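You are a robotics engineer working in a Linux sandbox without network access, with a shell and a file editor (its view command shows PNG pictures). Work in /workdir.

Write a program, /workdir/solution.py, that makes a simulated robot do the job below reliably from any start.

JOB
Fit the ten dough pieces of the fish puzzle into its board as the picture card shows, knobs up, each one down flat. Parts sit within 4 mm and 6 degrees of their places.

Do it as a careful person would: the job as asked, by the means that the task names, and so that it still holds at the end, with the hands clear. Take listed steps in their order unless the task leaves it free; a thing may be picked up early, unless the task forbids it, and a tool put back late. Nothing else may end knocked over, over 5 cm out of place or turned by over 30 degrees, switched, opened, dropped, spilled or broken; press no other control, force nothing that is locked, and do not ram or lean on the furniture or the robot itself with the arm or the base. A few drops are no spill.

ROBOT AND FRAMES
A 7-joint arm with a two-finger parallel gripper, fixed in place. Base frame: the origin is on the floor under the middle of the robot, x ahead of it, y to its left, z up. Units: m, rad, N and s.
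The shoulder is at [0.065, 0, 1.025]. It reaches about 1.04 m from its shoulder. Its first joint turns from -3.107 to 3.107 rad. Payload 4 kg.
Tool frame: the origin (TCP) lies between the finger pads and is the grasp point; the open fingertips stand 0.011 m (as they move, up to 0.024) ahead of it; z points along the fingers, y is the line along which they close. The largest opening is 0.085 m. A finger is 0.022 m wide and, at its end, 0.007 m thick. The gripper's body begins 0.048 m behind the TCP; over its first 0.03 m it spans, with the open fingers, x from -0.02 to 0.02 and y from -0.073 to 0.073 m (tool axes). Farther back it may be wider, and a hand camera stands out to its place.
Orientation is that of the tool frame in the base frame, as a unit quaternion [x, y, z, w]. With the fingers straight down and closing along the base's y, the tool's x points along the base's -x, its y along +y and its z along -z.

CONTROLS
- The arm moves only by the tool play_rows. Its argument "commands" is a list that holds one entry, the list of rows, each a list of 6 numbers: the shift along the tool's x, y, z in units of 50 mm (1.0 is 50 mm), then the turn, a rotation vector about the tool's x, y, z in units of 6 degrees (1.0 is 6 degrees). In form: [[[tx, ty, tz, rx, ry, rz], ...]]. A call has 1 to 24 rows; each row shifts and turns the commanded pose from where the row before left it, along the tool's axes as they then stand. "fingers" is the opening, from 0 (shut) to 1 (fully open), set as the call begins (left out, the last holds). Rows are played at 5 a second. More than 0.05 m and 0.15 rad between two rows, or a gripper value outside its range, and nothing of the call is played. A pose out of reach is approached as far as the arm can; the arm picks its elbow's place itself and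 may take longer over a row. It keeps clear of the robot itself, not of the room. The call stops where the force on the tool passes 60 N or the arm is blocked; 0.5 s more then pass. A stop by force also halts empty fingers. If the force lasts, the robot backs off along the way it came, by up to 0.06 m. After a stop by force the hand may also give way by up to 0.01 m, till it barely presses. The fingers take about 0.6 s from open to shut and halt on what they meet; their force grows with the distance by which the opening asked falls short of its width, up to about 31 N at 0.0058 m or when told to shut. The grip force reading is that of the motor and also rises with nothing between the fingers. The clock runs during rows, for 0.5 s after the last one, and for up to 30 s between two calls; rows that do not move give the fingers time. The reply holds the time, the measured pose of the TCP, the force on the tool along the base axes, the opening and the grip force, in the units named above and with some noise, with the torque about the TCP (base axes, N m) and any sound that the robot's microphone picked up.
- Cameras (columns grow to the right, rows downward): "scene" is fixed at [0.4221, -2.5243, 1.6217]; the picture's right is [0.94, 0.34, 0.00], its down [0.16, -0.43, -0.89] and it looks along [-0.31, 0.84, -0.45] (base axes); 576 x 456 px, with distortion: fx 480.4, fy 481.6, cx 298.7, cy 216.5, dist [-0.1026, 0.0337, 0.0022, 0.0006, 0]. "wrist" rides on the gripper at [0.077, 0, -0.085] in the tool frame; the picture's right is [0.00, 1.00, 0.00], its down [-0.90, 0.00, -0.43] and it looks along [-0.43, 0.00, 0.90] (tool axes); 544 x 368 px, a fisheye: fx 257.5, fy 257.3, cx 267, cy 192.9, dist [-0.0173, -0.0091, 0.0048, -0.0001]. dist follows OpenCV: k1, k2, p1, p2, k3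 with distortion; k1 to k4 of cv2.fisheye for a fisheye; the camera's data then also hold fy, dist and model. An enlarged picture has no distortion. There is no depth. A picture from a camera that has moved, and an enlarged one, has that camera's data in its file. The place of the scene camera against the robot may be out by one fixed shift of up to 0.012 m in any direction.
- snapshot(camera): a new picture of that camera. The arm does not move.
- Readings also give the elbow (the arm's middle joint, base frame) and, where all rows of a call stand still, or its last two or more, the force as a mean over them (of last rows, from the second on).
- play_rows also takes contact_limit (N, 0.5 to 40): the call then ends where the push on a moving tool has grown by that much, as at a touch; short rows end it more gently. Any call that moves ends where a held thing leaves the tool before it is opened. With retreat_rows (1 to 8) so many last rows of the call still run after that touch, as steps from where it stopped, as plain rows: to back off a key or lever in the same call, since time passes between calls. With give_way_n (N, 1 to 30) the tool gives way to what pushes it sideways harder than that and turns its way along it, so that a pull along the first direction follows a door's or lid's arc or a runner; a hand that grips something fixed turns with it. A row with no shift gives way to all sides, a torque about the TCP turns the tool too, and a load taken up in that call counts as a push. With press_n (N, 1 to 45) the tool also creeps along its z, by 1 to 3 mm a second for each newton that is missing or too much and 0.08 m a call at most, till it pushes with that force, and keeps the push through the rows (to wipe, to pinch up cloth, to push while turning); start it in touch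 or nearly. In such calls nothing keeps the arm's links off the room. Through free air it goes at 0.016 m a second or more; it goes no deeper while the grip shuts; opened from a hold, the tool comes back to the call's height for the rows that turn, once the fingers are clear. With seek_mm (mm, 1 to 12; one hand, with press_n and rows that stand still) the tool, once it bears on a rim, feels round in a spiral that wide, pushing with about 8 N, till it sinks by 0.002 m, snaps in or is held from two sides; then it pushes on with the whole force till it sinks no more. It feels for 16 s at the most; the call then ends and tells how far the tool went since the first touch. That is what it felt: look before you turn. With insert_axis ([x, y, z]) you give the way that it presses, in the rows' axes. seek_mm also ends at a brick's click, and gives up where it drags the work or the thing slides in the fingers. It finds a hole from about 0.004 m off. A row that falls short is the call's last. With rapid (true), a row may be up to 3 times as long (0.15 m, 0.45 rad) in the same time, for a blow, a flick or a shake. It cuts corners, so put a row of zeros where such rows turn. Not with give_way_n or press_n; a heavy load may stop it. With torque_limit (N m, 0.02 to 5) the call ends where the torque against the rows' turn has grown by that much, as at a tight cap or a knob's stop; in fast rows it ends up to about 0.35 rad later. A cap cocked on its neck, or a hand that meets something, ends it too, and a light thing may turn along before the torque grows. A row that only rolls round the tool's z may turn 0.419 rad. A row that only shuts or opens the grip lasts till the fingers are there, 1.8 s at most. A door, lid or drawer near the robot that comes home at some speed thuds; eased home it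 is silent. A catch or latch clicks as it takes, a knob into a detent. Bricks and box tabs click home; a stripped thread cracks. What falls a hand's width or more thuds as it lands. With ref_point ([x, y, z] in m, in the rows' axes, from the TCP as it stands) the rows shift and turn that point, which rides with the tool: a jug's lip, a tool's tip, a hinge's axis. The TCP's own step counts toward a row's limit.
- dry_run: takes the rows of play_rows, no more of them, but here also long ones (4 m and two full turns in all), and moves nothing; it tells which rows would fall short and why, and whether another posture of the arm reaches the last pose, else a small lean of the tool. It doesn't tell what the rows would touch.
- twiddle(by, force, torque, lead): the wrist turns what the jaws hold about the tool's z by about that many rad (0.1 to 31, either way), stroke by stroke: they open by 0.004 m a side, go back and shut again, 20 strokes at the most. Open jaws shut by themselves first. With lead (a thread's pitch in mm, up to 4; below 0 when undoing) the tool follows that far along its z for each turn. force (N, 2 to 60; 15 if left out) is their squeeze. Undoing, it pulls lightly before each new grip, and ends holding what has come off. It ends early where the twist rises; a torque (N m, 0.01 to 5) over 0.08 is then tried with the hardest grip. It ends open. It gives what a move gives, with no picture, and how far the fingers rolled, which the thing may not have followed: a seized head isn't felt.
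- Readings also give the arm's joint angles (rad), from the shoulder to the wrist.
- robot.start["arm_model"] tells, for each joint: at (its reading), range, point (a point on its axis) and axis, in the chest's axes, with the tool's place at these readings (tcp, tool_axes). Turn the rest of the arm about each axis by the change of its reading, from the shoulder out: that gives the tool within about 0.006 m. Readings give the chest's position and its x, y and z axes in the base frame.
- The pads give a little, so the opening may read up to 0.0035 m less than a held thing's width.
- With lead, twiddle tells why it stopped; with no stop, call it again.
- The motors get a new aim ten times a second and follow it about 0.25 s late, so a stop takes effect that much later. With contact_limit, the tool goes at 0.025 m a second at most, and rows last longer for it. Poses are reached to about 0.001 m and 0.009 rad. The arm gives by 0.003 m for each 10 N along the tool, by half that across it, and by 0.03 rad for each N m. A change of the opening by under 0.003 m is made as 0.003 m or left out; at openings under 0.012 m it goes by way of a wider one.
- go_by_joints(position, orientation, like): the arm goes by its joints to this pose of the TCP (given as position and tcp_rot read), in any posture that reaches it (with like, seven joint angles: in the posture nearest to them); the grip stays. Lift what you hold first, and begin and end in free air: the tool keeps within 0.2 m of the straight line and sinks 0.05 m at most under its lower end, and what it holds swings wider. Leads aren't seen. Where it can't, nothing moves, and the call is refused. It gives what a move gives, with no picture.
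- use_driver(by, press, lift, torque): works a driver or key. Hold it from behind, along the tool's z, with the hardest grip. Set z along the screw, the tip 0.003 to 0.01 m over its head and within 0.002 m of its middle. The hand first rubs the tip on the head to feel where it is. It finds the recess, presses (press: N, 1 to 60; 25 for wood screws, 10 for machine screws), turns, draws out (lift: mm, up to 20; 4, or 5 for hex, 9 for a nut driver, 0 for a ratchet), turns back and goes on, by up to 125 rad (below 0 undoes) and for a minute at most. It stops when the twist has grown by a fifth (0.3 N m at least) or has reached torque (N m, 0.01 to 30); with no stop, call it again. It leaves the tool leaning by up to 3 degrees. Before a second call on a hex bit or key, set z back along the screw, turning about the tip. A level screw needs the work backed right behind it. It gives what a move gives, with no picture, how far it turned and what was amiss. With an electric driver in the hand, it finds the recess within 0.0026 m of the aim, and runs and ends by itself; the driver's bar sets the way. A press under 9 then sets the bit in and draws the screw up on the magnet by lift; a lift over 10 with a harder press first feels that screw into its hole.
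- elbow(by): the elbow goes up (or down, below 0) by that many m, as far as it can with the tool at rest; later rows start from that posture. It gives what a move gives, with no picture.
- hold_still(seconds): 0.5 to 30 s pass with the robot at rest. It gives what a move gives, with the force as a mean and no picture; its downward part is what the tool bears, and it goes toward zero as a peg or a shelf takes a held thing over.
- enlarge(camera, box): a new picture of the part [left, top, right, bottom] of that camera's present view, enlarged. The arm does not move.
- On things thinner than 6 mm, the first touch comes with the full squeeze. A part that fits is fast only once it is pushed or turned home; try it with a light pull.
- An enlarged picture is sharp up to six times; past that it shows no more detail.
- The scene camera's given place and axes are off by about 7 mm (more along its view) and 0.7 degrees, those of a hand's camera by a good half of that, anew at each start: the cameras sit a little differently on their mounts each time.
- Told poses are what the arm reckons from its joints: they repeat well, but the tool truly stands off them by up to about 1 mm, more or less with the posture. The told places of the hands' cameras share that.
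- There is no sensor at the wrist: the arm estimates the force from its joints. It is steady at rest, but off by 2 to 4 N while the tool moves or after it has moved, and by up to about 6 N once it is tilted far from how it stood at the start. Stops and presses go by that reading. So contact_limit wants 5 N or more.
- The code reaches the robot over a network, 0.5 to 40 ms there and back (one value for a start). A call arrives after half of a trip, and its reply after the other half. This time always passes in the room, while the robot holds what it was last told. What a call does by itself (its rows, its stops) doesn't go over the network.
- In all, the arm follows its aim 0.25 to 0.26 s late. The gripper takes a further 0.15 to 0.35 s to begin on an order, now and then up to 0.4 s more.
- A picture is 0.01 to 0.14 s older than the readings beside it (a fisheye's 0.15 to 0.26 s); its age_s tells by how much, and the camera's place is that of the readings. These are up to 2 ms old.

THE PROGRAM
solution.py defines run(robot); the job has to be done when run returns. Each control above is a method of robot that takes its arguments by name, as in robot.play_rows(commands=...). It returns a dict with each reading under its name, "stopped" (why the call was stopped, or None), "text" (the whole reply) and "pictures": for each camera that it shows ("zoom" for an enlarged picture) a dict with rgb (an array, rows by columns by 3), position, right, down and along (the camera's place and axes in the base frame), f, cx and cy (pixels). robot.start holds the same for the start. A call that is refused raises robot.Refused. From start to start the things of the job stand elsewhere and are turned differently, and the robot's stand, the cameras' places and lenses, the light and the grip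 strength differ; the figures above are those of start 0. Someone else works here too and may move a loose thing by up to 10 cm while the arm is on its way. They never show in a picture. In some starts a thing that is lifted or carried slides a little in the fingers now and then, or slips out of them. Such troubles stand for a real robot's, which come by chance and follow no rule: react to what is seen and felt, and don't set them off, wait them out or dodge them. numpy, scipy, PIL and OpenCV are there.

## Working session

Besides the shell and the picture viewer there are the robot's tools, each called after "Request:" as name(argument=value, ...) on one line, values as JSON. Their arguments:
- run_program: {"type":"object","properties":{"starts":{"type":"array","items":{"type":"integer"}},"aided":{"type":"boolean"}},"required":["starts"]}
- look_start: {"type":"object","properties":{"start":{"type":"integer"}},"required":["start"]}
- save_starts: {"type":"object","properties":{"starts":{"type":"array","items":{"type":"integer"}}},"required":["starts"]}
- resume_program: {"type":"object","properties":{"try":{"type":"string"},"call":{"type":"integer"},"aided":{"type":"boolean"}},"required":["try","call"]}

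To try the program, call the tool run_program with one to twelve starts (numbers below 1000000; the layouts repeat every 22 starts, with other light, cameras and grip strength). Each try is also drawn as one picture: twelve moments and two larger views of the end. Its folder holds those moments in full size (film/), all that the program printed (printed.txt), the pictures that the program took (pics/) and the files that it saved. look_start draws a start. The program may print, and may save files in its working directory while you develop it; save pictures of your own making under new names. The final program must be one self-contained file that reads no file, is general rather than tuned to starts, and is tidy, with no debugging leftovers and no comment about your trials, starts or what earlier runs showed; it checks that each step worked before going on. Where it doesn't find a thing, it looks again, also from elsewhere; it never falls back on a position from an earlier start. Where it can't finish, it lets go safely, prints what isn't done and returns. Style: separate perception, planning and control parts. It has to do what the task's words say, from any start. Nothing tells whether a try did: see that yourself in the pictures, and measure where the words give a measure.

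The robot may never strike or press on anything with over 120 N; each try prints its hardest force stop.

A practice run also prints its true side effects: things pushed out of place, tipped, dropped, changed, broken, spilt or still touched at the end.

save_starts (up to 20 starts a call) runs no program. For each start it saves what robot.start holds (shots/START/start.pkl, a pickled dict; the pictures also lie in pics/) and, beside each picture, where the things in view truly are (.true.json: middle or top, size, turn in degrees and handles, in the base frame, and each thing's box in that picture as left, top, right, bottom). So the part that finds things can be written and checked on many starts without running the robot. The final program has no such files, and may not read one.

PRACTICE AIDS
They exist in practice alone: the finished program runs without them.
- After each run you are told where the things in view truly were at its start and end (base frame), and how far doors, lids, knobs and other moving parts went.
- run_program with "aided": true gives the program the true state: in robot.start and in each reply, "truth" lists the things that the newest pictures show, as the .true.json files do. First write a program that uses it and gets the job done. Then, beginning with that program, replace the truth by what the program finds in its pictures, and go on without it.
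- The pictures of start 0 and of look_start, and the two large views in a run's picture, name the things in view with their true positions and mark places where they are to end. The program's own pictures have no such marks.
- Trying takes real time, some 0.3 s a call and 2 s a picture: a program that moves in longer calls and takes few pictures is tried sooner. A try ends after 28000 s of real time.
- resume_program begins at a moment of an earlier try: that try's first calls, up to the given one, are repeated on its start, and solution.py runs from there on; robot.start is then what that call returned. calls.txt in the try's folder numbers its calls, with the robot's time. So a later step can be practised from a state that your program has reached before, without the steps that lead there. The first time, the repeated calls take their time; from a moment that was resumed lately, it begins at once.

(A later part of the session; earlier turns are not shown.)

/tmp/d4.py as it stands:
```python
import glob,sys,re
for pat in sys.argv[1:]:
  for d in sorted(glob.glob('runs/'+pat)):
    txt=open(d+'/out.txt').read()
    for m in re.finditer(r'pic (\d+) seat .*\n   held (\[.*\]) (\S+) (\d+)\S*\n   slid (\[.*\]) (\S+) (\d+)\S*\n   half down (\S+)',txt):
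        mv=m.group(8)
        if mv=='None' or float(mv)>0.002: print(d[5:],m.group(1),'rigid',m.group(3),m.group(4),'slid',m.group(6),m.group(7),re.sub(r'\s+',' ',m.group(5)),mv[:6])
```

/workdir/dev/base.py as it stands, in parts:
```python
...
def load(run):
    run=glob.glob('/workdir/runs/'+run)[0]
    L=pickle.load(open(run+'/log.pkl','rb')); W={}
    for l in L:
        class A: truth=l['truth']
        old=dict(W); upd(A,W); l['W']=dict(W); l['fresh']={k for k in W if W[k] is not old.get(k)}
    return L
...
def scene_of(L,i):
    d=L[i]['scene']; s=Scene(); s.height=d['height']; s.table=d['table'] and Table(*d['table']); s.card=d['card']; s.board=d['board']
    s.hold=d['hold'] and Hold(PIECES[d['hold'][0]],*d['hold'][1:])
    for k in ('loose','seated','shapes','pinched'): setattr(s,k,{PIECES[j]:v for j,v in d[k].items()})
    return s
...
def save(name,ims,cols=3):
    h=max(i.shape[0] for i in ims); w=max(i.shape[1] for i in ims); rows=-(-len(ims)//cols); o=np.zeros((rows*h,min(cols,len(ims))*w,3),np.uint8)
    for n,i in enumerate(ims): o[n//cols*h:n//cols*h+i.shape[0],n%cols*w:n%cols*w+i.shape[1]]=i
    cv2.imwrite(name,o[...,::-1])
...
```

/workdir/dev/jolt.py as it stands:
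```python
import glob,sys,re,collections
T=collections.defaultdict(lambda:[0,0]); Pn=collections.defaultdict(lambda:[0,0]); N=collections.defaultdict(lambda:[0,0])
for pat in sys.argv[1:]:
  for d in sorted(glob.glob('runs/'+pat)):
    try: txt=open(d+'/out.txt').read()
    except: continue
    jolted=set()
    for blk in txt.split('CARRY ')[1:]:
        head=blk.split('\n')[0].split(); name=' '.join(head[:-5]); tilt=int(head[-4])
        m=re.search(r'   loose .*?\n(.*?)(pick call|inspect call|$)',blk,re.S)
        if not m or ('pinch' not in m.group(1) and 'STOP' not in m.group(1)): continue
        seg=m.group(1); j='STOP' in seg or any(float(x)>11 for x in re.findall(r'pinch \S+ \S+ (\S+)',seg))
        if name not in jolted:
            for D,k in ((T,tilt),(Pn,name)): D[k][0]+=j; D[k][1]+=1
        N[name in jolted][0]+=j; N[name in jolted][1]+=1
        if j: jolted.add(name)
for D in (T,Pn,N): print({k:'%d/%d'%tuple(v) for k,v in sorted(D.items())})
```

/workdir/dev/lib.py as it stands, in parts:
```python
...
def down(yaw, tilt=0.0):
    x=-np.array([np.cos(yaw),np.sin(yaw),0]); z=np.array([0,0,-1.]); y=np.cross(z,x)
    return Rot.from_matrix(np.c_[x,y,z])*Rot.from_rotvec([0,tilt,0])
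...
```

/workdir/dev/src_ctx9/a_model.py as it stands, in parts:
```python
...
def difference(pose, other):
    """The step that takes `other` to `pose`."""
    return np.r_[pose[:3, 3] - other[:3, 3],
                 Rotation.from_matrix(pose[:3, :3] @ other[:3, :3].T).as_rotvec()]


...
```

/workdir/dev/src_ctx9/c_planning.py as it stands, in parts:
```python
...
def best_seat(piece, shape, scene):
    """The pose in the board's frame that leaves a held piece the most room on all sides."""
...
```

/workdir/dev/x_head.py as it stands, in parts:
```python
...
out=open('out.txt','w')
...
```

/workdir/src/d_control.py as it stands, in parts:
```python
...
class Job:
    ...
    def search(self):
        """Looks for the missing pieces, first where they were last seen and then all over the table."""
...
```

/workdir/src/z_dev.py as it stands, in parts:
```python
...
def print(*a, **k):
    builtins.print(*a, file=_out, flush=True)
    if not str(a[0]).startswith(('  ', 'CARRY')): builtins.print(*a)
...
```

Request:
run_program(starts=[44,46,47,48,49,50,51,52,53,54,55,56])

```text
start 44: the program ran to its end; ended at 548 s after 536 calls; force stops 0; side effects: none; picture: runs/071_start44/film.png
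truly, at the start (base frame, m): puzzle board middle [0.47, 0.436, 0.738], turned -43.0 degrees; puzzle piece middle [0.408, 0.248, 0.747], turned -160.0 degrees; puzzle piece middle [0.459, 0.137, 0.747], turned 34.0 degrees; puzzle piece middle [0.308, 0.74, 0.747], turned 21.0 degrees; puzzle piece middle [0.532, 0.074, 0.747], turned -75.0 degrees; puzzle piece middle [0.222, 0.676, 0.747], turned 166.0 degrees; puzzle piece middle [0.56, 0.203, 0.747], turned 51.0 degrees; puzzle piece middle [0.212, 0.435, 0.747], turned 80.0 degrees; puzzle piece middle [0.629, 0.29, 0.747], turned -131.0 degrees; puzzle piece middle [0.089, 0.548, 0.747], turned 162.0 degrees
truly, at the end (base frame, m): puzzle board middle [0.47, 0.436, 0.738], turned -43.0 degrees; puzzle piece middle [0.402, 0.5, 0.755], turned -42.0 degrees; puzzle piece middle [0.459, 0.487, 0.755], turned -43.0 degrees; puzzle piece middle [0.422, 0.446, 0.755], turned -43.0 degrees; puzzle piece middle [0.494, 0.451, 0.755], turned -43.0 degrees; puzzle piece middle [0.458, 0.412, 0.755], turned -43.0 degrees; puzzle piece middle [0.509, 0.403, 0.755], turned -42.0 degrees; puzzle piece middle [0.561, 0.388, 0.755], turned -42.0 degrees; puzzle piece middle [0.522, 0.349, 0.755], turned -43.0 degrees; puzzle piece middle [0.529, 0.478, 0.755], turned -43.0 degrees; puzzle piece middle [0.429, 0.38, 0.755], turned -43.0 degrees; picture card middle [0.612, 0.7, 0.858], turned -44.0 degrees
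truly, parts that move: mini oven door turns from 0 (shut) to 88 (open) degrees: -0 at the start, -0 to -0 on the way, -0 at the end; top drawer slides from 0 (shut) to 475 (open) mm: 0 at the start, 0 to 0 on the way, 0 at the end; second drawer slides from 0 (shut) to 475 (open) mm: 0 at the start, 0 to 0 on the way, 0 at the end
All ten pieces are down flat in their places.
calls 536 pics 97 real 313 attempts [1, 1, 1, 1, 1, 1, 1, 1, 1, 1]
worst offset [1.1  0.88]

start 46: the program ran to its end; ended at 611 s after 584 calls; force stops 0; side effects: none; picture: runs/071_start46/film.png
truly, at the start (base frame, m): puzzle board middle [0.528, 0.396, 0.738], turned -45.0 degrees; puzzle piece middle [0.35, 0.307, 0.747], turned 23.0 degrees; puzzle piece middle [0.617, 0.046, 0.747], turned 63.0 degrees; puzzle piece middle [0.315, 0.521, 0.747], turned -139.0 degrees; puzzle piece middle [0.654, 0.213, 0.747], turned 73.0 degrees; puzzle piece middle [0.318, 0.658, 0.747], turned -100.0 degrees; puzzle piece middle [0.495, 0.159, 0.747], turned 127.0 degrees; puzzle piece middle [0.258, 0.432, 0.747], turned 109.0 degrees; puzzle piece middle [0.152, 0.495, 0.747], turned -107.0 degrees
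truly, at the end (base frame, m): puzzle board middle [0.528, 0.396, 0.738], turned -45.0 degrees; puzzle piece middle [0.463, 0.464, 0.755], turned -45.0 degrees; puzzle piece middle [0.519, 0.448, 0.755], turned -45.0 degrees; puzzle piece middle [0.481, 0.409, 0.755], turned -44.0 degrees; puzzle piece middle [0.553, 0.411, 0.755], turned -45.0 degrees; puzzle piece middle [0.516, 0.374, 0.755], turned -44.0 degrees; puzzle piece middle [0.566, 0.363, 0.755], turned -45.0 degrees; puzzle piece middle [0.617, 0.346, 0.755], turned -44.0 degrees; puzzle piece middle [0.577, 0.308, 0.755], turned -44.0 degrees; puzzle piece middle [0.589, 0.438, 0.755], turned -44.0 degrees; puzzle piece middle [0.486, 0.343, 0.755], turned -45.0 degrees; picture card middle [0.723, 0.617, 0.858], turned -53.0 degrees
All ten pieces are down flat in their places.
calls 584 pics 94 real 340 attempts [2, 1, 1, 1, 1, 1, 1, 1, 1, 1]
worst offset [1.37 1.03]

start 47: the program ran to its end; ended at 533 s after 542 calls; force stops 0; side effects: none; picture: runs/071_start47/film.png
truly, at the start (base frame, m): puzzle board middle [0.448, 0.428, 0.738], turned -43.0 degrees; puzzle piece middle [0.683, 0.2, 0.747], turned 110.0 degrees; puzzle piece middle [0.205, 0.418, 0.747], turned 116.0 degrees; puzzle piece middle [0.544, 0.109, 0.747], turned -32.0 degrees; puzzle piece middle [0.219, 0.738, 0.747], turned -114.0 degrees; puzzle piece middle [0.374, 0.223, 0.747], turned 7.0 degrees; puzzle piece middle [0.182, 0.619, 0.747], turned -59.0 degrees; puzzle piece middle [0.718, 0.426, 0.747], turned -52.0 degrees; puzzle piece middle [0.25, 0.516, 0.747], turned -53.0 degrees; puzzle piece middle [0.557, 0.234, 0.747], turned 68.0 degrees; puzzle piece middle [0.112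, 0.442, 0.747], turned 22.0 degrees
truly, at the end (base frame, m): puzzle board middle [0.448, 0.428, 0.738], turned -43.0 degrees; puzzle piece middle [0.38, 0.491, 0.755], turned -43.0 degrees; puzzle piece middle [0.437, 0.479, 0.755], turned -43.0 degrees; puzzle piece middle [0.4, 0.438, 0.755], turned -43.0 degrees; puzzle piece middle [0.474, 0.444, 0.755], turned -42.0 degrees; puzzle piece middle [0.437, 0.406, 0.755], turned -43.0 degrees; puzzle piece middle [0.487, 0.394, 0.755], turned -43.0 degrees; puzzle piece middle [0.539, 0.379, 0.755], turned -43.0 degrees; puzzle piece middle [0.499, 0.34, 0.755], turned -43.0 degrees; puzzle piece middle [0.508, 0.471, 0.755], turned -42.0 degrees; puzzle piece middle [0.408, 0.373, 0.755], turned -42.0 degrees; picture card middle [0.557, 0.673, 0.858], turned -45.0 degrees
truly, parts that move: mini oven door turns from 0 (shut) to 88 (open) degrees: -0 at the start, -0 to -0 on the way, -0 at the end; top drawer slides from 0 (shut) to 475 (open) mm: 0 at the start, 0 to 0 on the way, 0 at the end
All ten pieces are down flat in their places.
calls 542 pics 102 real 308 attempts [1, 1, 1, 1, 1, 1, 1, 1, 1, 1]
worst offset [1.35 1.37]

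start 48: the program ran to its end; ended at 664 s after 650 calls; force stops 0; side effects: none; picture: runs/071_start48/film.png
truly, at the start (base frame, m): puzzle board middle [0.527, 0.379, 0.738], turned -49.0 degrees; puzzle piece middle [0.737, 0.216, 0.747], turned -64.0 degrees; puzzle piece middle [0.338, 0.282, 0.747], turned 103.0 degrees; puzzle piece middle [0.53, 0.07, 0.747], turned -162.0 degrees; puzzle piece middle [0.371, 0.67, 0.747], turned 55.0 degrees; puzzle piece middle [0.444, 0.168, 0.747], turned -35.0 degrees; puzzle piece middle [0.359, 0.532, 0.747], turned 140.0 degrees; puzzle piece middle [0.667, 0.021, 0.747], turned 113.0 degrees; puzzle piece middle [0.284, 0.565, 0.747], turned -37.0 degrees; puzzle piece middle [0.583, 0.134, 0.747], turned 147.0 degrees; puzzle piece middle [0.248, 0.437, 0.747], turned 35.0 degrees
truly, at the end (base frame, m): puzzle board middle [0.527, 0.379, 0.738], turned -49.0 degrees; puzzle piece middle [0.466, 0.449, 0.755], turned -48.0 degrees; puzzle piece middle [0.522, 0.431, 0.755], turned -48.0 degrees; puzzle piece middle [0.48, 0.394, 0.755], turned -48.0 degrees; puzzle piece middle [0.553, 0.393, 0.755], turned -48.0 degrees; puzzle piece middle [0.513, 0.358, 0.755], turned -48.0 degrees; puzzle piece middle [0.562, 0.342, 0.755], turned -49.0 degrees; puzzle piece middle [0.613, 0.322, 0.755], turned -48.0 degrees; puzzle piece middle [0.569, 0.288, 0.755], turned -49.0 degrees; puzzle piece middle [0.591, 0.415, 0.755], turned -49.0 degrees; puzzle piece middle [0.481, 0.329, 0.755], turned -49.0 degrees; picture card middle [0.7, 0.582, 0.858], turned -49.0 degrees
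truly, parts that move: mini oven door turns from 0 (shut) to 88 (open) degrees: -0 at the start, -0 to -0 on the way, -0 at the end
The pink lower middle: it has slid in the fingers.
All ten pieces are down flat in their places.
calls 650 pics 105 real 351 attempts [1, 1, 1, 1, 2, 1, 1, 1, 1, 1]
worst offset [1.94 1.34]

start 49: the program ran to its end; ended at 852 s after 808 calls; force stops 0; side effects: none; picture: runs/071_start49/film.png
truly, at the start (base frame, m): puzzle board middle [0.409, 0.431, 0.738], turned -39.0 degrees; puzzle piece middle [0.687, 0.291, 0.747], turned 32.0 degrees; puzzle piece middle [0.256, 0.311, 0.747], turned -154.0 degrees; puzzle piece middle [0.618, 0.132, 0.747], turned 147.0 degrees; puzzle piece middle [0.221, 0.674, 0.747], turned 41.0 degrees; puzzle piece middle [0.466, 0.073, 0.747], turned -111.0 degrees; puzzle piece middle [0.233, 0.548, 0.747], turned -53.0 degrees; puzzle piece middle [0.522, 0.187, 0.747], turned -25.0 degrees; puzzle piece middle [0.164, 0.42, 0.747], turned -148.0 degrees; puzzle piece middle [0.34, 0.227, 0.747], turned -60.0 degrees; picture card middle [0.621, 0.604, 0.858], turned -40.0 degrees
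truly, at the end (base frame, m): puzzle board middle [0.409, 0.431, 0.738], turned -39.0 degrees; puzzle piece middle [0.338, 0.491, 0.755], turned -40.0 degrees; puzzle piece middle [0.396, 0.481, 0.755], turned -39.0 degrees; puzzle piece middle [0.361, 0.438, 0.755], turned -39.0 degrees; puzzle piece middle [0.433, 0.448, 0.755], turned -39.0 degrees; puzzle piece middle [0.4, 0.407, 0.755], turned -39.0 degrees; puzzle piece middle [0.45, 0.401, 0.755], turned -39.0 degrees; puzzle piece middle [0.503, 0.388, 0.755], turned -38.0 degrees; puzzle piece middle [0.466, 0.348, 0.755], turned -39.0 degrees; puzzle piece middle [0.465, 0.478, 0.755], turned -40.0 degrees; puzzle piece middle [0.373, 0.373, 0.755], turned -39.0 degrees; picture card middle [0.621, 0.604, 0.858], turned -40.0 degrees
truly, parts that move: mini oven door turns from 0 (shut) to 88 (open) degrees: -0 at the start, -0 to -0 on the way, -0 at the end; top drawer slides from 0 (shut) to 475 (open) mm: 0 at the start, 0 to 0 on the way, 0 at the end
The purple upper tail: it has slid in the fingers.
The yellow head: a move was cut short (stopped in row 5: the held thing left the tool; the commanded pose is now the measured one).
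The purple upper tail: a move was cut short (stopped in row 5: the held thing left the tool; the commanded pose is now the measured one).
The purple upper tail: the grip is too weak.
The purple upper tail: the grip is too weak.
All ten pieces are down flat in their places.
calls 808 pics 127 real 426 attempts [3, 1, 1, 1, 1, 1, 5, 1, 1, 1]
worst offset [1.52 0.82]

start 50: the program ran to its end; ended at 635 s after 617 calls; force stops 0; side effects: none; picture: runs/071_start50/film.png
truly, at the start (base frame, m): puzzle board middle [0.491, 0.424, 0.738], turned -43.0 degrees; puzzle piece middle [0.616, 0.219, 0.747], turned 117.0 degrees; puzzle piece middle [0.325, 0.315, 0.747], turned -142.0 degrees; puzzle piece middle [0.576, 0.034, 0.747], turned 97.0 degrees; puzzle piece middle [0.391, 0.656, 0.747], turned 138.0 degrees; puzzle piece middle [0.431, 0.216, 0.747], turned 147.0 degrees; puzzle piece middle [0.276, 0.626, 0.747], turned 180.0 degrees; puzzle piece middle [0.472, 0.131, 0.747], turned 71.0 degrees; puzzle piece middle [0.247, 0.258, 0.747], turned 17.0 degrees; puzzle piece middle [0.659, 0.125, 0.747], turned 124.0 degrees; puzzle piece middle [0.212, 0.434, 0.747], turned -30.0 degrees
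truly, at the end (base frame, m): puzzle board middle [0.491, 0.424, 0.738], turned -43.0 degrees; puzzle piece middle [0.424, 0.488, 0.755], turned -43.0 degrees; puzzle piece middle [0.481, 0.475, 0.755], turned -44.0 degrees; puzzle piece middle [0.443, 0.435, 0.755], turned -44.0 degrees; puzzle piece middle [0.516, 0.439, 0.755], turned -43.0 degrees; puzzle piece middle [0.479, 0.401, 0.755], turned -43.0 degrees; puzzle piece middle [0.529, 0.391, 0.755], turned -44.0 degrees; puzzle piece middle [0.581, 0.375, 0.755], turned -42.0 degrees; puzzle piece middle [0.541, 0.336, 0.755], turned -43.0 degrees; puzzle piece middle [0.551, 0.468, 0.755], turned -43.0 degrees; puzzle piece middle [0.45, 0.369, 0.755], turned -43.0 degrees; picture card middle [0.691, 0.585, 0.858], turned -37.0 degrees
All ten pieces are down flat in their places.
calls 617 pics 103 real 351 attempts [1, 1, 1, 1, 1, 1, 1, 1, 1, 1]
worst offset [1.15 0.96]

start 51: the program ran to its end; ended at 591 s after 578 calls; force stops 0; side effects: none; picture: runs/071_start51/film.png
truly, at the start (base frame, m): puzzle board middle [0.517, 0.386, 0.738], turned -45.0 degrees; puzzle piece middle [0.773, 0.268, 0.747], turned 106.0 degrees; puzzle piece middle [0.407, 0.206, 0.747], turned -114.0 degrees; puzzle piece middle [0.558, 0.067, 0.747], turned 64.0 degrees; puzzle piece middle [0.466, 0.628, 0.747], turned 42.0 degrees; puzzle piece middle [0.663, 0.134, 0.747], turned 6.0 degrees; puzzle piece middle [0.288, 0.542, 0.747], turned -48.0 degrees; puzzle piece middle [0.779, 0.127, 0.747], turned 138.0 degrees; puzzle piece middle [0.237, 0.459, 0.747], turned 35.0 degrees; puzzle piece middle [0.477, 0.102, 0.747], turned 34.0 degrees; puzzle piece middle [0.347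, 0.646, 0.747], turned -86.0 degrees
truly, at the end (base frame, m): puzzle board middle [0.517, 0.386, 0.738], turned -45.0 degrees; puzzle piece middle [0.451, 0.453, 0.755], turned -44.0 degrees; puzzle piece middle [0.507, 0.437, 0.755], turned -45.0 degrees; puzzle piece middle [0.469, 0.398, 0.755], turned -45.0 degrees; puzzle piece middle [0.541, 0.401, 0.755], turned -45.0 degrees; puzzle piece middle [0.504, 0.363, 0.755], turned -45.0 degrees; puzzle piece middle [0.554, 0.352, 0.755], turned -45.0 degrees; puzzle piece middle [0.605, 0.334, 0.755], turned -45.0 degrees; puzzle piece middle [0.564, 0.298, 0.755], turned -44.0 degrees; puzzle piece middle [0.577, 0.427, 0.755], turned -45.0 degrees; puzzle piece middle [0.474, 0.331, 0.755], turned -44.0 degrees; picture card middle [0.744, 0.537, 0.858], turned -44.0 degrees
truly, parts that move: mini oven door turns from 0 (shut) to 88 (open) degrees: -0 at the start, -0 to -0 on the way, -0 at the end; top drawer slides from 0 (shut) to 475 (open) mm: 0 at the start, 0 to 0 on the way, 0 at the end; second drawer slides from 0 (shut) to 475 (open) mm: 0 at the start, 0 to 0 on the way, 0 at the end
The orange lower tail: the grip is too weak.
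The blue lower front: it has slid in the fingers.
All ten pieces are down flat in their places.
calls 578 pics 105 real 319 attempts [1, 1, 2, 1, 1, 1, 1, 2, 1, 1]
worst offset [1.54 1.1 ]

start 52: the program ran to its end; ended at 598 s after 594 calls; force stops 0; side effects: none; picture: runs/071_start52/film.png
truly, at the start (base frame, m): puzzle board middle [0.504, 0.394, 0.738], turned -48.0 degrees; puzzle piece middle [0.769, 0.308, 0.747], turned -122.0 degrees; puzzle piece middle [0.347, 0.291, 0.747], turned -165.0 degrees; puzzle piece middle [0.665, 0.04, 0.747], turned 44.0 degrees; puzzle piece middle [0.434, 0.704, 0.747], turned 154.0 degrees; puzzle piece middle [0.408, 0.183, 0.747], turned 102.0 degrees; puzzle piece middle [0.224, 0.508, 0.747], turned -62.0 degrees; puzzle piece middle [0.492, 0.119, 0.747], turned 171.0 degrees; puzzle piece middle [0.239, 0.349, 0.747], turned -14.0 degrees; puzzle piece middle [0.692, 0.226, 0.747], turned 180.0 degrees; puzzle piece middle [0.347, 0.556, 0.747], turned -110.0 degrees
truly, at the end (base frame, m): puzzle board middle [0.504, 0.394, 0.738], turned -48.0 degrees; puzzle piece middle [0.442, 0.464, 0.755], turned -48.0 degrees; puzzle piece middle [0.497, 0.446, 0.755], turned -47.0 degrees; puzzle piece middle [0.456, 0.408, 0.755], turned -48.0 degrees; puzzle piece middle [0.53, 0.407, 0.755], turned -48.0 degrees; puzzle piece middle [0.491, 0.373, 0.755], turned -48.0 degrees; puzzle piece middle [0.539, 0.357, 0.755], turned -48.0 degrees; puzzle piece middle [0.59, 0.337, 0.755], turned -48.0 degrees; puzzle piece middle [0.547, 0.303, 0.755], turned -49.0 degrees; puzzle piece middle [0.567, 0.431, 0.755], turned -48.0 degrees; puzzle piece middle [0.459, 0.343, 0.755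], turned -48.0 degrees; picture card middle [0.773, 0.54, 0.858], turned -45.0 degrees
truly, parts that move: mini oven door turns from 0 (shut) to 88 (open) degrees: -0 at the start, -0 to -0 on the way, -0 at the end
All ten pieces are down flat in their places.
calls 594 pics 107 real 328 attempts [1, 1, 1, 1, 1, 1, 1, 1, 1, 1]
worst offset [2.27 0.94]

start 53: the program ran to its end; ended at 648 s after 645 calls; force stops 0; side effects: none; picture: runs/071_start53/film.png
truly, at the start (base frame, m): puzzle board middle [0.407, 0.435, 0.738], turned -41.0 degrees; puzzle piece middle [0.145, 0.508, 0.747], turned -28.0 degrees; puzzle piece middle [0.467, 0.195, 0.747], turned -68.0 degrees; puzzle piece middle [0.299, 0.721, 0.747], turned -36.0 degrees; puzzle piece middle [0.34, 0.235, 0.747], turned -147.0 degrees; puzzle piece middle [0.093, 0.63, 0.747], turned 110.0 degrees; puzzle piece middle [0.48, 0.073, 0.747], turned 112.0 degrees; puzzle piece middle [0.136, 0.384, 0.747], turned -103.0 degrees; puzzle piece middle [0.559, 0.142, 0.747], turned 32.0 degrees; puzzle piece middle [0.087, 0.453, 0.747], turned 44.0 degrees
truly, at the end (base frame, m): puzzle board middle [0.407, 0.435, 0.738], turned -41.0 degrees; puzzle piece middle [0.336, 0.497, 0.755], turned -41.0 degrees; puzzle piece middle [0.394, 0.486, 0.755], turned -41.0 degrees; puzzle piece middle [0.358, 0.444, 0.755], turned -41.0 degrees; puzzle piece middle [0.431, 0.451, 0.755], turned -40.0 degrees; puzzle piece middle [0.395, 0.412, 0.755], turned -41.0 degrees; puzzle piece middle [0.446, 0.403, 0.755], turned -41.0 degrees; puzzle piece middle [0.499, 0.39, 0.755], turned -41.0 degrees; puzzle piece middle [0.462, 0.349, 0.755], turned -41.0 degrees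; puzzle piece middle [0.465, 0.48, 0.755], turned -41.0 degrees; puzzle piece middle [0.368, 0.378, 0.755], turned -41.0 degrees; picture card middle [0.595, 0.618, 0.858], turned -40.0 degrees
The purple upper tail: a move was cut short (stopped in row 4: the held thing left the tool; the commanded pose is now the measured one).
The green rear: it has slid in the fingers.
All ten pieces are down flat in their places.
calls 645 pics 117 real 361 attempts [1, 1, 1, 1, 1, 2, 2, 1, 1, 1]
worst offset [1.39 0.73]

start 54: the program ran to its end; ended at 568 s after 582 calls; force stops 0; side effects: none; picture: runs/071_start54/film.png
truly, at the start (base frame, m): puzzle board middle [0.558, 0.403, 0.738], turned -46.0 degrees; puzzle piece middle [0.318, 0.487, 0.747], turned 147.0 degrees; puzzle piece middle [0.545, 0.142, 0.747], turned 26.0 degrees; puzzle piece middle [0.35, 0.685, 0.747], turned 69.0 degrees; puzzle piece middle [0.441, 0.239, 0.747], turned -15.0 degrees; puzzle piece middle [0.292, 0.313, 0.747], turned -71.0 degrees; puzzle piece middle [0.721, 0.245, 0.747], turned 56.0 degrees; puzzle piece middle [0.238, 0.56, 0.747], turned 171.0 degrees; puzzle piece middle [0.643, 0.107, 0.747], turned -107.0 degrees; puzzle piece middle [0.393, 0.59, 0.747], turned -26.0 degrees
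truly, at the end (base frame, m): puzzle board middle [0.558, 0.403, 0.738], turned -46.0 degrees; puzzle piece middle [0.494, 0.471, 0.755], turned -46.0 degrees; puzzle piece middle [0.55, 0.455, 0.755], turned -46.0 degrees; puzzle piece middle [0.51, 0.416, 0.755], turned -46.0 degrees; puzzle piece middle [0.584, 0.417, 0.755], turned -44.0 degrees; puzzle piece middle [0.545, 0.381, 0.755], turned -45.0 degrees; puzzle piece middle [0.595, 0.368, 0.755], turned -46.0 degrees; puzzle piece middle [0.645, 0.349, 0.755], turned -46.0 degrees; puzzle piece middle [0.604, 0.313, 0.755], turned -46.0 degrees; puzzle piece middle [0.62, 0.443, 0.755], turned -45.0 degrees; puzzle piece middle [0.514, 0.349, 0.755], turned -45.0 degrees; picture card middle [0.661, 0.643, 0.858], turned -40.0 degrees
All ten pieces are down flat in their places.
calls 582 pics 104 real 315 attempts [1, 1, 1, 1, 1, 1, 1, 1, 1, 1]
worst offset [1.73 1.61]

start 55: the program ran to its end; ended at 642 s after 617 calls; force stops 0; side effects: none; picture: runs/071_start55/film.png
truly, at the start (base frame, m): puzzle board middle [0.561, 0.471, 0.738], turned -40.0 degrees; puzzle piece middle [0.682, 0.207, 0.747], turned 29.0 degrees; puzzle piece middle [0.299, 0.539, 0.747], turned -21.0 degrees; puzzle piece middle [0.566, 0.182, 0.747], turned 17.0 degrees; puzzle piece middle [0.428, 0.662, 0.747], turned -73.0 degrees; puzzle piece middle [0.445, 0.305, 0.747], turned -9.0 degrees; puzzle piece middle [0.183, 0.555, 0.747], turned 154.0 degrees; puzzle piece middle [0.831, 0.32, 0.747], turned -136.0 degrees; puzzle piece middle [0.339, 0.383, 0.747], turned -38.0 degrees; puzzle piece middle [0.623, 0.084, 0.747], turned 158.0 degrees; puzzle piece middle [0.234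, 0.472, 0.747], turned 7.0 degrees
truly, at the end (base frame, m): puzzle board middle [0.561, 0.471, 0.738], turned -40.0 degrees; puzzle piece middle [0.49, 0.533, 0.755], turned -41.0 degrees; puzzle piece middle [0.548, 0.522, 0.755], turned -40.0 degrees; puzzle piece middle [0.512, 0.48, 0.755], turned -40.0 degrees; puzzle piece middle [0.585, 0.488, 0.755], turned -40.0 degrees; puzzle piece middle [0.55, 0.447, 0.755], turned -39.0 degrees; puzzle piece middle [0.601, 0.44, 0.755], turned -40.0 degrees; puzzle piece middle [0.653, 0.427, 0.755], turned -40.0 degrees; puzzle piece middle [0.616, 0.387, 0.755], turned -40.0 degrees; puzzle piece middle [0.618, 0.517, 0.755], turned -40.0 degrees; puzzle piece middle [0.522, 0.414, 0.755], turned -40.0 degrees; picture card middle [0.745, 0.657, 0.858], turned -50.0 degrees
The blue top fin: a move was cut short (stopped in row 5: the held thing left the tool; the commanded pose is now the measured one).
The purple upper tail: a move was cut short (stopped in row 5: the held thing left the tool; the commanded pose is now the measured one).
The blue top fin: it is not where it was.
All ten pieces are down flat in their places.
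calls 617 pics 103 real 339 attempts [1, 1, 1, 1, 1, 1, 2, 1, 3, 1]
worst offset [1.15 0.9 ]

start 56: the program ran to its end; ended at 625 s after 594 calls; force stops 0; side effects: none; picture: runs/071_start56/film.png
truly, at the start (base frame, m): puzzle board middle [0.627, 0.392, 0.738], turned -44.0 degrees; puzzle piece middle [0.864, 0.272, 0.747], turned -149.0 degrees; puzzle piece middle [0.444, 0.261, 0.747], turned 114.0 degrees; puzzle piece middle [0.676, 0.067, 0.747], turned 102.0 degrees; puzzle piece middle [0.446, 0.607, 0.747], turned 106.0 degrees; puzzle piece middle [0.542, 0.208, 0.747], turned -107.0 degrees; puzzle piece middle [0.321, 0.541, 0.747], turned 40.0 degrees; puzzle piece middle [0.759, 0.224, 0.747], turned -174.0 degrees; puzzle piece middle [0.417, 0.487, 0.747], turned -102.0 degrees; puzzle piece middle [0.836, 0.143, 0.747], turned 67.0 degrees; puzzle piece middle [0.217, 0.514, 0.747], turned 94.0 degrees
truly, at the end (base frame, m): puzzle board middle [0.627, 0.392, 0.738], turned -44.0 degrees; puzzle piece middle [0.56, 0.458, 0.755], turned -45.0 degrees; puzzle piece middle [0.617, 0.443, 0.755], turned -44.0 degrees; puzzle piece middle [0.579, 0.404, 0.755], turned -45.0 degrees; puzzle piece middle [0.652, 0.407, 0.755], turned -44.0 degrees; puzzle piece middle [0.614, 0.369, 0.755], turned -44.0 degrees; puzzle piece middle [0.664, 0.358, 0.755], turned -45.0 degrees; puzzle piece middle [0.717, 0.341, 0.755], turned -45.0 degrees; puzzle piece middle [0.676, 0.304, 0.755], turned -44.0 degrees; puzzle piece middle [0.688, 0.433, 0.755], turned -43.0 degrees; puzzle piece middle [0.585, 0.338, 0.755], turned -45.0 degrees; picture card middle [0.811, 0.584, 0.858], turned -31.0 degrees
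truly, parts that move: mini oven door turns from 0 (shut) to 88 (open) degrees: -0 at the start, -0 to -0 on the way, -0 at the end; top drawer slides from 0 (shut) to 475 (open) mm: 0 at the start, 0 to 0 on the way, 0 at the end
The orange upper middle: it has slid in the fingers.
All ten pieces are down flat in their places.
calls 594 pics 99 real 348 attempts [1, 1, 1, 2, 1, 1, 1, 1, 2, 1]
worst offset [1.63 0.98]
```

```bash
cd /workdir; python dev/elb.py '071*' | cut -c1-100; python dev/jolt.py '071*'; python /tmp/d4.py '071*'; for s in 48 49 51 53 55 56; do echo "== $s"; grep -v "travel\|settle\|neighbour\|   board\|   pic" runs/071_start$s/out.txt | grep -B4 -A2 "^The .*\(slid\|cut short\|not where\)" | sed -e 's/; the commanded pose.*//' | cut -c1-150; done
```

```text
071_start44 shoulder 0.49 elbow left [0.27 0.28 0.28] wrist [0.17 0.2 ] right 0.16 off -0.09 0.10
071_start46 shoulder 0.39 elbow left [0.2  0.22 0.26] wrist [0.1  0.13] right 0.21 off -0.09 0.10
071_start47 shoulder 0.50 elbow left [0.32 0.34 0.34] wrist [0.18 0.22] right 0.17 off -0.10 0.11
071_start48 shoulder 0.38 elbow left [0.17 0.21 0.21] wrist [0.12 0.18] right 0.20 off -0.11 0.11
071_start49 shoulder 0.47 elbow left [0.18 0.26 0.26] wrist [0.11 0.13] right 0.18 off -0.11 0.13
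071_start50 shoulder 0.44 elbow left [0.2  0.21 0.23] wrist [0.07 0.13] right 0.18 off -0.11 0.11
071_start51 shoulder 0.39 elbow left [0.26 0.27 0.27] wrist [0.18 0.18] right 0.20 off -0.10 0.09
071_start52 shoulder 0.37 elbow left [0.24 0.26 0.27] wrist [0.17 0.19] right 0.24 off -0.10 0.11
071_start53 shoulder 0.48 elbow left [0.26 0.26 0.27] wrist [0.18 0.19] right 0.15 off -0.12 0.12
071_start54 shoulder 0.39 elbow left [0.2  0.2  0.23] wrist [0.14 0.18] right 0.24 off -0.10 0.10
071_start55 shoulder 0.38 elbow left [0.16 0.18 0.22] wrist [0.1  0.18] right 0.17 off -0.20 0.10
071_start56 shoulder 0.32 elbow left [0.15 0.17 0.2 ] wrist [0.13 0.14] right 0.24 off -0.12 0.12
[0.02 0.04 0.07 0.08 0.11]
{-10: '0/2', 0: '0/4', 8: '1/29', 16: '3/67', 24: '0/19', 32: '0/10', 40: '0/1'}
{'blue lower front': '0/13', 'blue top fin': '0/14', 'green rear': '0/13', 'orange lower tail': '1/12', 'orange upper middle': '0/13', 'pink lower middle': '0/13', 'purple upper tail': '1/16', 'red belly fin': '1/12', 'red upper front': '0/12', 'yellow head': '1/14'}
{False: '4/132', True: '2/4'}
071_start48 32 rigid 0.92 111 slid 0.98 11 [-0.72 0.02 0.21 -0.3 -3.53 -1.25 0.7 ] 0.98 120+0 [ 0.5 0. 0.6 -0.1 1.4 0. 0.7] 0.0021
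071_start48 65 rigid 0.26 24 slid 0.89 20 [ -1.21 0.1 1.55 1.81 -15.16 0.92 0.59] 0.88 77+0 [-0.8 -0. -0.9 0.1 -2.9 0. -0.8] 0.0112
071_start49 38 rigid 0.05 4 slid 0.96 6 [-1.07 0.18 0.17 2.52 12.19 7.37 -0.43] 0.92 67+0 [ 0.1 0. -0.1 -0.3 0.2 0. -0.5] 0.0053
071_start50 90 rigid 0.52 45 slid 0.52 10 [ 0.31 -0.03 -0.18 -0.39 -0.1 -0.51 0.44] 0.52 46+0 [-0.2 0. -0.3 -0.1 -0.9 -0.1 -0.3] None
071_start52 89 rigid 0.85 66 slid 0.86 11 [-0.4 0.01 -0.06 0.17 -3.51 0.25 0.05] 0.86 71+0 [ 0.2 -0. 0.6 -0.1 1. 0. 0.4] 0.0022
071_start53 93 rigid 0.00 0 slid 1.0 11 [ 1.4 0.23 0.48 2.79 15.66 -0.69 0. ] 1.00 97+0 [ 0.9 -0.1 0.2 0.4 2.1 -0.2 0.3] 0.0097
071_start54 75 rigid 0.36 16 slid 0.91 11 [ 1.62 0.01 0.24 1.59 9.01 0.88 -0.21] 0.85 39+0 [-0. -0.2 0.7 0.2 0.9 -0.2 0.8] 0.0060
== 48
   half down 0.011267421768665575 3.3 [-0.8, 2.9, 2.4]
  pic 66 align call 387 t 400.6
   held [-0.04  0.1  -0.    0.    0.   -0.01 -0.36] 0.93 82+0
   align [  4.05  -5.83   9.76 -15.81  -8.94   0.93] seat [-0.71 -0.06 -0.49] slide 4.0 3.6
The pink lower middle: it has slid in the fingers.
  pic 67 lay_down call 394 t 409.3
   held [ 0.08  0.02 -0.    0.   -0.    0.04  0.4 ] 0.92 81+0
== 49
   half down 0.005389087885474209 3.0 [0.2, -0.5, 2.8]
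  pic 39 align call 160 t 154.9
   held [-0.06 -0.15 -0.   -0.    0.   -0.12  0.2 ] 0.97 74+0
   align [ 1.96  7.05  8.96 12.1  -3.09  7.25] seat [ 0.33 -0.66 -0.11] slide 1.5 3.1
The purple upper tail: it has slid in the fingers.
  pic 40 lay_down call 166 t 161.2
   held [ 0.27 -0.1   0.   -0.   -0.   -0.03  1.17] 0.99 74+0
--
   steady 0.0115 3.3
  pic 43 pick call 191 t 186.9
   pinched [-0.13  0.84  0.02  0.01 -0.01 -0.04  0.48] 1.00 121+0
   STOP 0.0101 0.1 [0.0, 0.4, 0.1] [0.3552, 0.4799, 0.8331]
The yellow head: a move was cut short (stopped in row 5: the held thing left the tool
  pic 44 spot call 206 t 205.8
  pic 45 examine call 210 t 209.6
--
   steady 0.0115 3.9
  pic 52 pick call 278 t 294.2
   pinched [ 0.24  0.76 -0.01  0.01  0.01  0.    1.  ] 0.99 70+0
   STOP 0.0101 0.0 [0.0, 0.3, -1.7] [0.5193, 0.2065, 0.8336]
The purple upper tail: a move was cut short (stopped in row 5: the held thing left the tool
  pic 53 spot call 286 t 301.8
  pic 54 spot call 287 t 301.8
== 51
  pic 60 align call 328 t 338.1
   held [-0.41  0.2  -0.    0.    0.    0.68 -2.15] 0.76 74+0
   slid [ 0.42  0.03 -4.67  0.18  2.17  1.18  0.07] 0.94 92+0 [-0.4 -0.  -1.3 -0.1 -2.   0.  -0.9] 0.95 8
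   align [ 0.83  0.5  28.03  0.05 -0.4   0.61] seat [-0.09 -0.24 -0.13] slide 5.7 2.9
The blue lower front: it has slid in the fingers.
  pic 61 lay_down call 334 t 345.7
   held [-0.02 -0.   -0.    0.    0.   -0.12 -0.14] 0.95 93+0
== 53
   steady 0.0119 3.3
  pic 65 pick call 348 t 349.9
   pinched [-0.21 -0.46  0.   -0.01  0.    0.33  1.53] 0.98 42+0
   STOP 0.0099 0.1 [-0.7, -1.7, -0.9] [0.4695, 0.1113, 0.8377]
The purple upper tail: a move was cut short (stopped in row 4: the held thing left the tool
  pic 66 spot call 357 t 360.2
  pic 67 spot call 358 t 360.2
--
   half down 0.00970363507406724 3.6 [0.3, -1.5, 0.3]
  pic 94 align call 565 t 576.9
   held [ 0.03 -0.17  0.   -0.   -0.    0.27 -0.05] 1.00 97+0
   align [  5.21  -3.82  10.22  -8.93 -15.7   -0.71] seat [-0.47 -0.21  0.01] slide 2.9 3.1
The green rear: it has slid in the fingers.
  pic 95 lay_down call 571 t 583.9
   held [ 0.14 -0.13  0.   -0.   -0.    0.03  1.11] 0.30 29+0
== 55
   steady 0.0116 4.7
  pic 64 pick call 411 t 418.7
   pinched [ 0.04  0.45 -0.01  0.01  0.01  0.51  1.3 ] 1.00 54+0
   STOP 0.0104 0.1 [-0.7, -1.4, -1.0] [0.6216, 0.088, 0.8324]
The blue top fin: a move was cut short (stopped in row 5: the held thing left the tool
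  pic 65 spot call 419 t 426.4
  pic 66 spot call 420 t 426.4
--
   steady 0.0116 4.1
  pic 74 pick call 478 t 503.6
   pinched [-0.14  0.02  0.02 -0.01 -0.01  0.01  0.03] 0.92 58+0
   STOP 0.0104 0.1 [-1.9, -1.0, 1.2] [0.8211, 0.3225, 0.8308]
The purple upper tail: a move was cut short (stopped in row 5: the held thing left the tool
  pic 75 spot call 486 t 511.7
  pic 76 spot call 487 t 511.7
--
   confirm purple upper tail [ 0.06  0.33 -0.    0.   -0.    0.71 -1.31] 0.98 124+0 [-0.06 -0.07 -0.15  0.33 -0.21  0.05 -0.01] 0.98 124+40
CARRY blue top fin 1.6 24 False t 565.7
  pic 83 pick call 549 t 581.4
   loose [0. 0. 0. 0. 0. 0. 0.] 0.00 0+0 [1. 1. 1. 1.]
The blue top fin: it is not where it was.
  pic 84 spot call 557 t 588.3
  pic 85 spot call 558 t 588.3
== 56
  pic 57 align call 344 t 365.2
   held [-0.2   0.23 -0.    0.    0.   -0.68  0.4 ] 0.61 55+0
   slid [ 0.8   0.01 -4.4  -0.44  2.21 -2.92  0.13] 0.81 77+0 [-0.7  0.  -0.5  0.1 -2.  -0.  -0.5] 0.83 11
   align [-0.02  0.11 28.44  0.37 -0.19 -2.79] seat [0.2  0.01 0.19] slide 5.1 3.4
The orange upper middle: it has slid in the fingers.
  pic 58 lay_down call 349 t 371.8
   held [ 0.04 -0.04  0.   -0.   -0.   -0.01  0.14] 0.81 77+0
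```

```bash
cd /workdir; for sp in 48:65 49:38 53:93 54:75 48:32 52:89; do s=${sp%:*}; p=${sp#*:}; echo "== $sp"; grep -v "travel\|neighbour" runs/071_start$s/out.txt | grep -B24 "pic $p seat" | grep "pinched\|held\|slid\|align \[\|board\|settle" | tail -9 | cut -c1-150; done; grep -c tumbled runs/071*/out.txt | grep -v ":0"
```

```text
== 48:65
   pinched [-0.3   0.8   0.02  0.02 -0.02  0.56  1.07] 0.80 74+0
   held [-0.04  0.07  0.    0.    0.   -0.06 -0.38] 0.79 73+0
   slid [-0.9  -0.05  1.46 -0.51 -0.99 -1.23  0.08] 0.88 83+0 [-0.1 -0.   0.2 -0.1 -0.  -0.1  0.1] 0.88 11
   board [ 0.49  0.16  0.33  0.01 -0.02 -0.04] 1.0 72
   align [-0.16  0.12 34.94 -1.36  0.09  0.3 ] seat [-0.03 -0.13 -0.43] slide 1.8 3.9
   settle [-0.06 -0.26  0.  ]
   held [-0.02 -0.08  0.   -0.   -0.    0.21  0.34] 0.91 86+0
   board [ 0.03 -0.06 -0.02  0.   -0.01  0.05] 0.99 73
   align [-0.1  -0.23  0.31 -0.4   0.66  0.02] seat [-0.12 -0.17 -0.51] slide 2.4 3.5
== 49:38
   settle [0.41 0.03 0.  ]
   settle [-0.09  0.53  0.  ]
   held [-0.1   0.15 -0.    0.    0.   -0.2  -0.03] 0.90 72+0
   board [ 0.07  0.07 -0.01  0.   -0.   -0.  ] 0.96 136
   align [-0.02  0.55  0.48 -0.13  0.05 -0.29] seat [ 0.29 -0.03  0.18] slide 1.2 3.7
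   settle [-0.02  0.55  0.  ]
   settle [ 0.58 -0.25  0.  ]
   settle [-0.22 -0.85  0.  ]
   settle [-0.22  0.45 -0.  ]
== 53:93
   settle [ 0.76 -0.51 -0.  ]
   settle [-0.94  0.09 -0.  ]
   held [-0.05 -0.03  0.   -0.    0.   -0.07 -0.35] 0.87 77+0
   board [-0.12  0.04  0.16  0.01 -0.01 -0.02] 0.96 52
   align [-0.75  0.08 -0.58  0.21 -0.09 -0.04] seat [ 0.18 -0.13 -0.08] slide 1.2 2.7
   settle [-0.45  0.18 -0.  ]
   settle [-0.45  0.28 -0.  ]
   settle [-0.45  0.28 -0.  ]
   settle [ 1.35 -0.12 -0.  ]
== 54:75
   slid [ 0.35 -0.02 -0.73  0.27 -4.1   0.34  0.16] 0.83 74+0 [ 0.1 -0.1 -0.5  0.1 -0.4  0.  -0.5] 0.85 11
   held [-0.31  0.07 -0.   -0.    0.    0.13 -0.56] 0.88 83+0
   board [-0.1  -0.06 -0.18 -0.01 -0.01  0.01] 0.99 115
   align [-3.17  0.05  7.34 -0.33  4.46  0.17] seat [0.72 0.62 0.68] slide 0.9 3.2
   settle [ 0.15 -0.25 -0.  ]
   held [-0.02  0.03  0.   -0.   -0.    0.11 -0.14] 0.94 88+0
   board [-0.12 -0.12 -0.06  0.02  0.03  0.01] 1.0 92
   align [ 0.29 -0.15 -0.24 -0.62  0.19  0.35] seat [0.72 0.62 0.68] slide 1.3 3.2
   settle [ 0.28 -0.16 -0.  ]
== 48:32
   settle [0.11 0.71 0.  ]
   settle [ 0.01  0.61 -0.  ]
   held [-0.03 -0.16  0.   -0.    0.    0.09 -0.2 ] 0.98 119+0
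   board [-0.15  0.06  0.17  0.    0.02  0.01] 1.0 119
   align [ 0.28  0.68 -0.24  0.01 -0.22  0.16] seat [-0.08 -0.02  0.18] slide 0.6 4.2
   settle [ 0.27  0.68 -0.  ]
   settle [ 0.67 -0.22  0.  ]
   settle [-0.53 -0.52  0.  ]
   settle [-0.53 -0.52  0.  ]
== 52:89
   held [-0.02  0.04  0.    0.   -0.   -0.02 -0.39] 0.86 73+0
   board [-0.02 -0.21 -0.04 -0.   -0.   -0.  ] 0.67 18
  pic 88 watch_board call 534 t 552.8
   board [ 0.09 -0.64 -0.14  0.01 -0.04  0.1 ] 0.99 139
   align [ 0.08  0.69  0.12  0.12  0.34 -0.04] seat [0.36 0.7  0.88] slide 0.2 3.8
   settle [0.08 0.69 0.  ]
   settle [ 0.48 -0.21 -0.  ]
   settle [-0.32 -0.71 -0.  ]
   settle [ 0.08  0.29 -0.  ]
```

```bash
cd /workdir; cat > /tmp/d6.py <<'EOF'
exec(open('/workdir/dev/base.py').read())
import re
R=[]
for d in sorted(glob.glob('/workdir/runs/071*')):
    run=d.split('/')[-1]; L=load(run); txt=open(d+'/out.txt').read()
    for blk in txt.split('CARRY ')[1:]:
        m=re.search(r'   align \[([^\]]*)\].*\n   settle \[([^\]]*)\]',blk); s=re.search(r'pic (\d+) seat',blk)
        if not (m and s): continue
        i=int(s.group(1)); S=scene_of(L,i); seat=S.board@best_seat(S.hold.piece,S.hold.shape,S)
        half=difference(L[i]['tool']@S.hold.pose,seat)*K
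        sets=re.findall(r'settle \[([^\]]*)\]',blk[m.start():s.start()]); first=np.array(m.group(2).split(),float); last=np.array(sets[-1].split(),float)
        hd=re.search(r'half down (\S+)',blk).group(1); fl=re.search(r'half down.*\n   settle \[([^\]]*)\]',blk)
        f=np.array(fl.group(1).split(),float)[:2] if fl and (hd=='None' or float(hd)<0.0015) else [np.nan]*2
        R.append([*first[:2],*last[:2],*half[:2],half[5],len(sets),0 if hd=='None' else float(hd)*1e3,*f])
R=np.array(R); np.save('/tmp/R.npy',R); print(len(R)); print('rms',np.sqrt(np.nanmean(R**2,0)))
ok=~np.isnan(R[:,-1]); print(np.corrcoef(R[ok][:,[0,1,2,3,4,5,9,10]].T)[4:6])
print(R[R[:,8]>1.5][:,:9])
print('half miss pct',np.percentile(np.hypot(R[:,4],R[:,5]),[50,75,90,97]))
EOF
python /tmp/d6.py
```

```text
123
rms [0.25 0.29 0.32 0.28 0.28 0.31 0.15 4.52 1.54 0.26 0.3 ]
[[ 0.24 -0.14 -0.08 -0.01  1.   -0.1   0.34 -0.33]
 [-0.19  0.27 -0.09  0.11 -0.1   1.   -0.17  0.59]]
[[ 0.61 -0.29 -0.53 -0.52 -0.18 -0.13  0.17  8.    2.12]
 [-0.06 -0.26 -0.06 -0.26  0.21  0.35  0.08  1.   11.27]
 [ 0.51  0.03 -0.22  0.45  0.23  0.04 -0.2   8.    5.39]
 [-0.36 -0.39 -0.06 -0.09 -0.12  0.09  0.04  2.    1.84]
 [ 0.05  0.33  0.08  0.29 -0.04 -0.01 -0.14  5.    2.23]
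 [ 0.3  -0.03  0.3  -0.03  0.28  0.31  0.21  1.    1.78]
 [ 0.06  0.49  1.35 -0.12 -0.24  0.8  -0.08  8.    9.7 ]
 [-0.43  0.31 -0.1   0.17 -0.12  0.7  -0.26  5.    1.75]]
half miss pct [0.36 0.48 0.63 0.77]
```

```bash
cd /workdir; cat > /tmp/d7.py <<'EOF'
import glob,re,numpy as np
np.set_printoptions(precision=2,suppress=True)
S=[]
for d in sorted(glob.glob('runs/07[01]*')):
    txt=open(d+'/out.txt').read()
    for m in re.finditer(r'\n   (\S+)[^\n]*((?:\n   settle [^\n]*)+)',txt):
        if m.group(1)=='settle': continue
        v=[np.hypot(*np.array(x.split(),float)[:2]) for x in re.findall(r'\[([^\]]*)\]',m.group(2))]
        S.append((m.group(1),v))
for k in ('loose','align','half'):
    V=[v for t,v in S if t==k]; f=np.array([v[0] for v in V]); l=np.array([v[-1] for v in V])
    print(k,len(V),'first',np.percentile(f,[50,75,90,99,100]),'last',np.percentile(l,[50,75,90,99,100]),'n',np.mean([len(v) for v in V]))
    print('   big first ->',[np.round(v,1).tolist() for v in V if v[0]>0.8][:8])
EOF
python /tmp/d7.py
```

```text
loose 193 first [0.35 0.48 0.65 0.79 0.89] last [0.33 0.43 0.54 0.66 0.68] n 1.2020725388601037
   big first -> [[0.8, 0.5], [0.9, 0.3]]
align 271 first [0.37 0.52 0.63 0.87 1.08] last [0.32 0.52 0.73 1.06 1.36] n 2.4760147601476015
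   big first -> [[1.0, 0.6, 0.6, 0.6], [1.0, 0.5, 1.0, 0.1], [1.1, 0.5, 0.4, 0.3], [0.8, 0.4, 0.4, 0.4]]
half 162 first [0.37 0.47 0.58 0.93 1.33] last [0.32 0.56 0.67 1.12 1.19] n 2.4876543209876543
   big first -> [[1.3, 0.9, 0.7, 0.2], [1.2, 0.6, 0.6, 0.5]]
```

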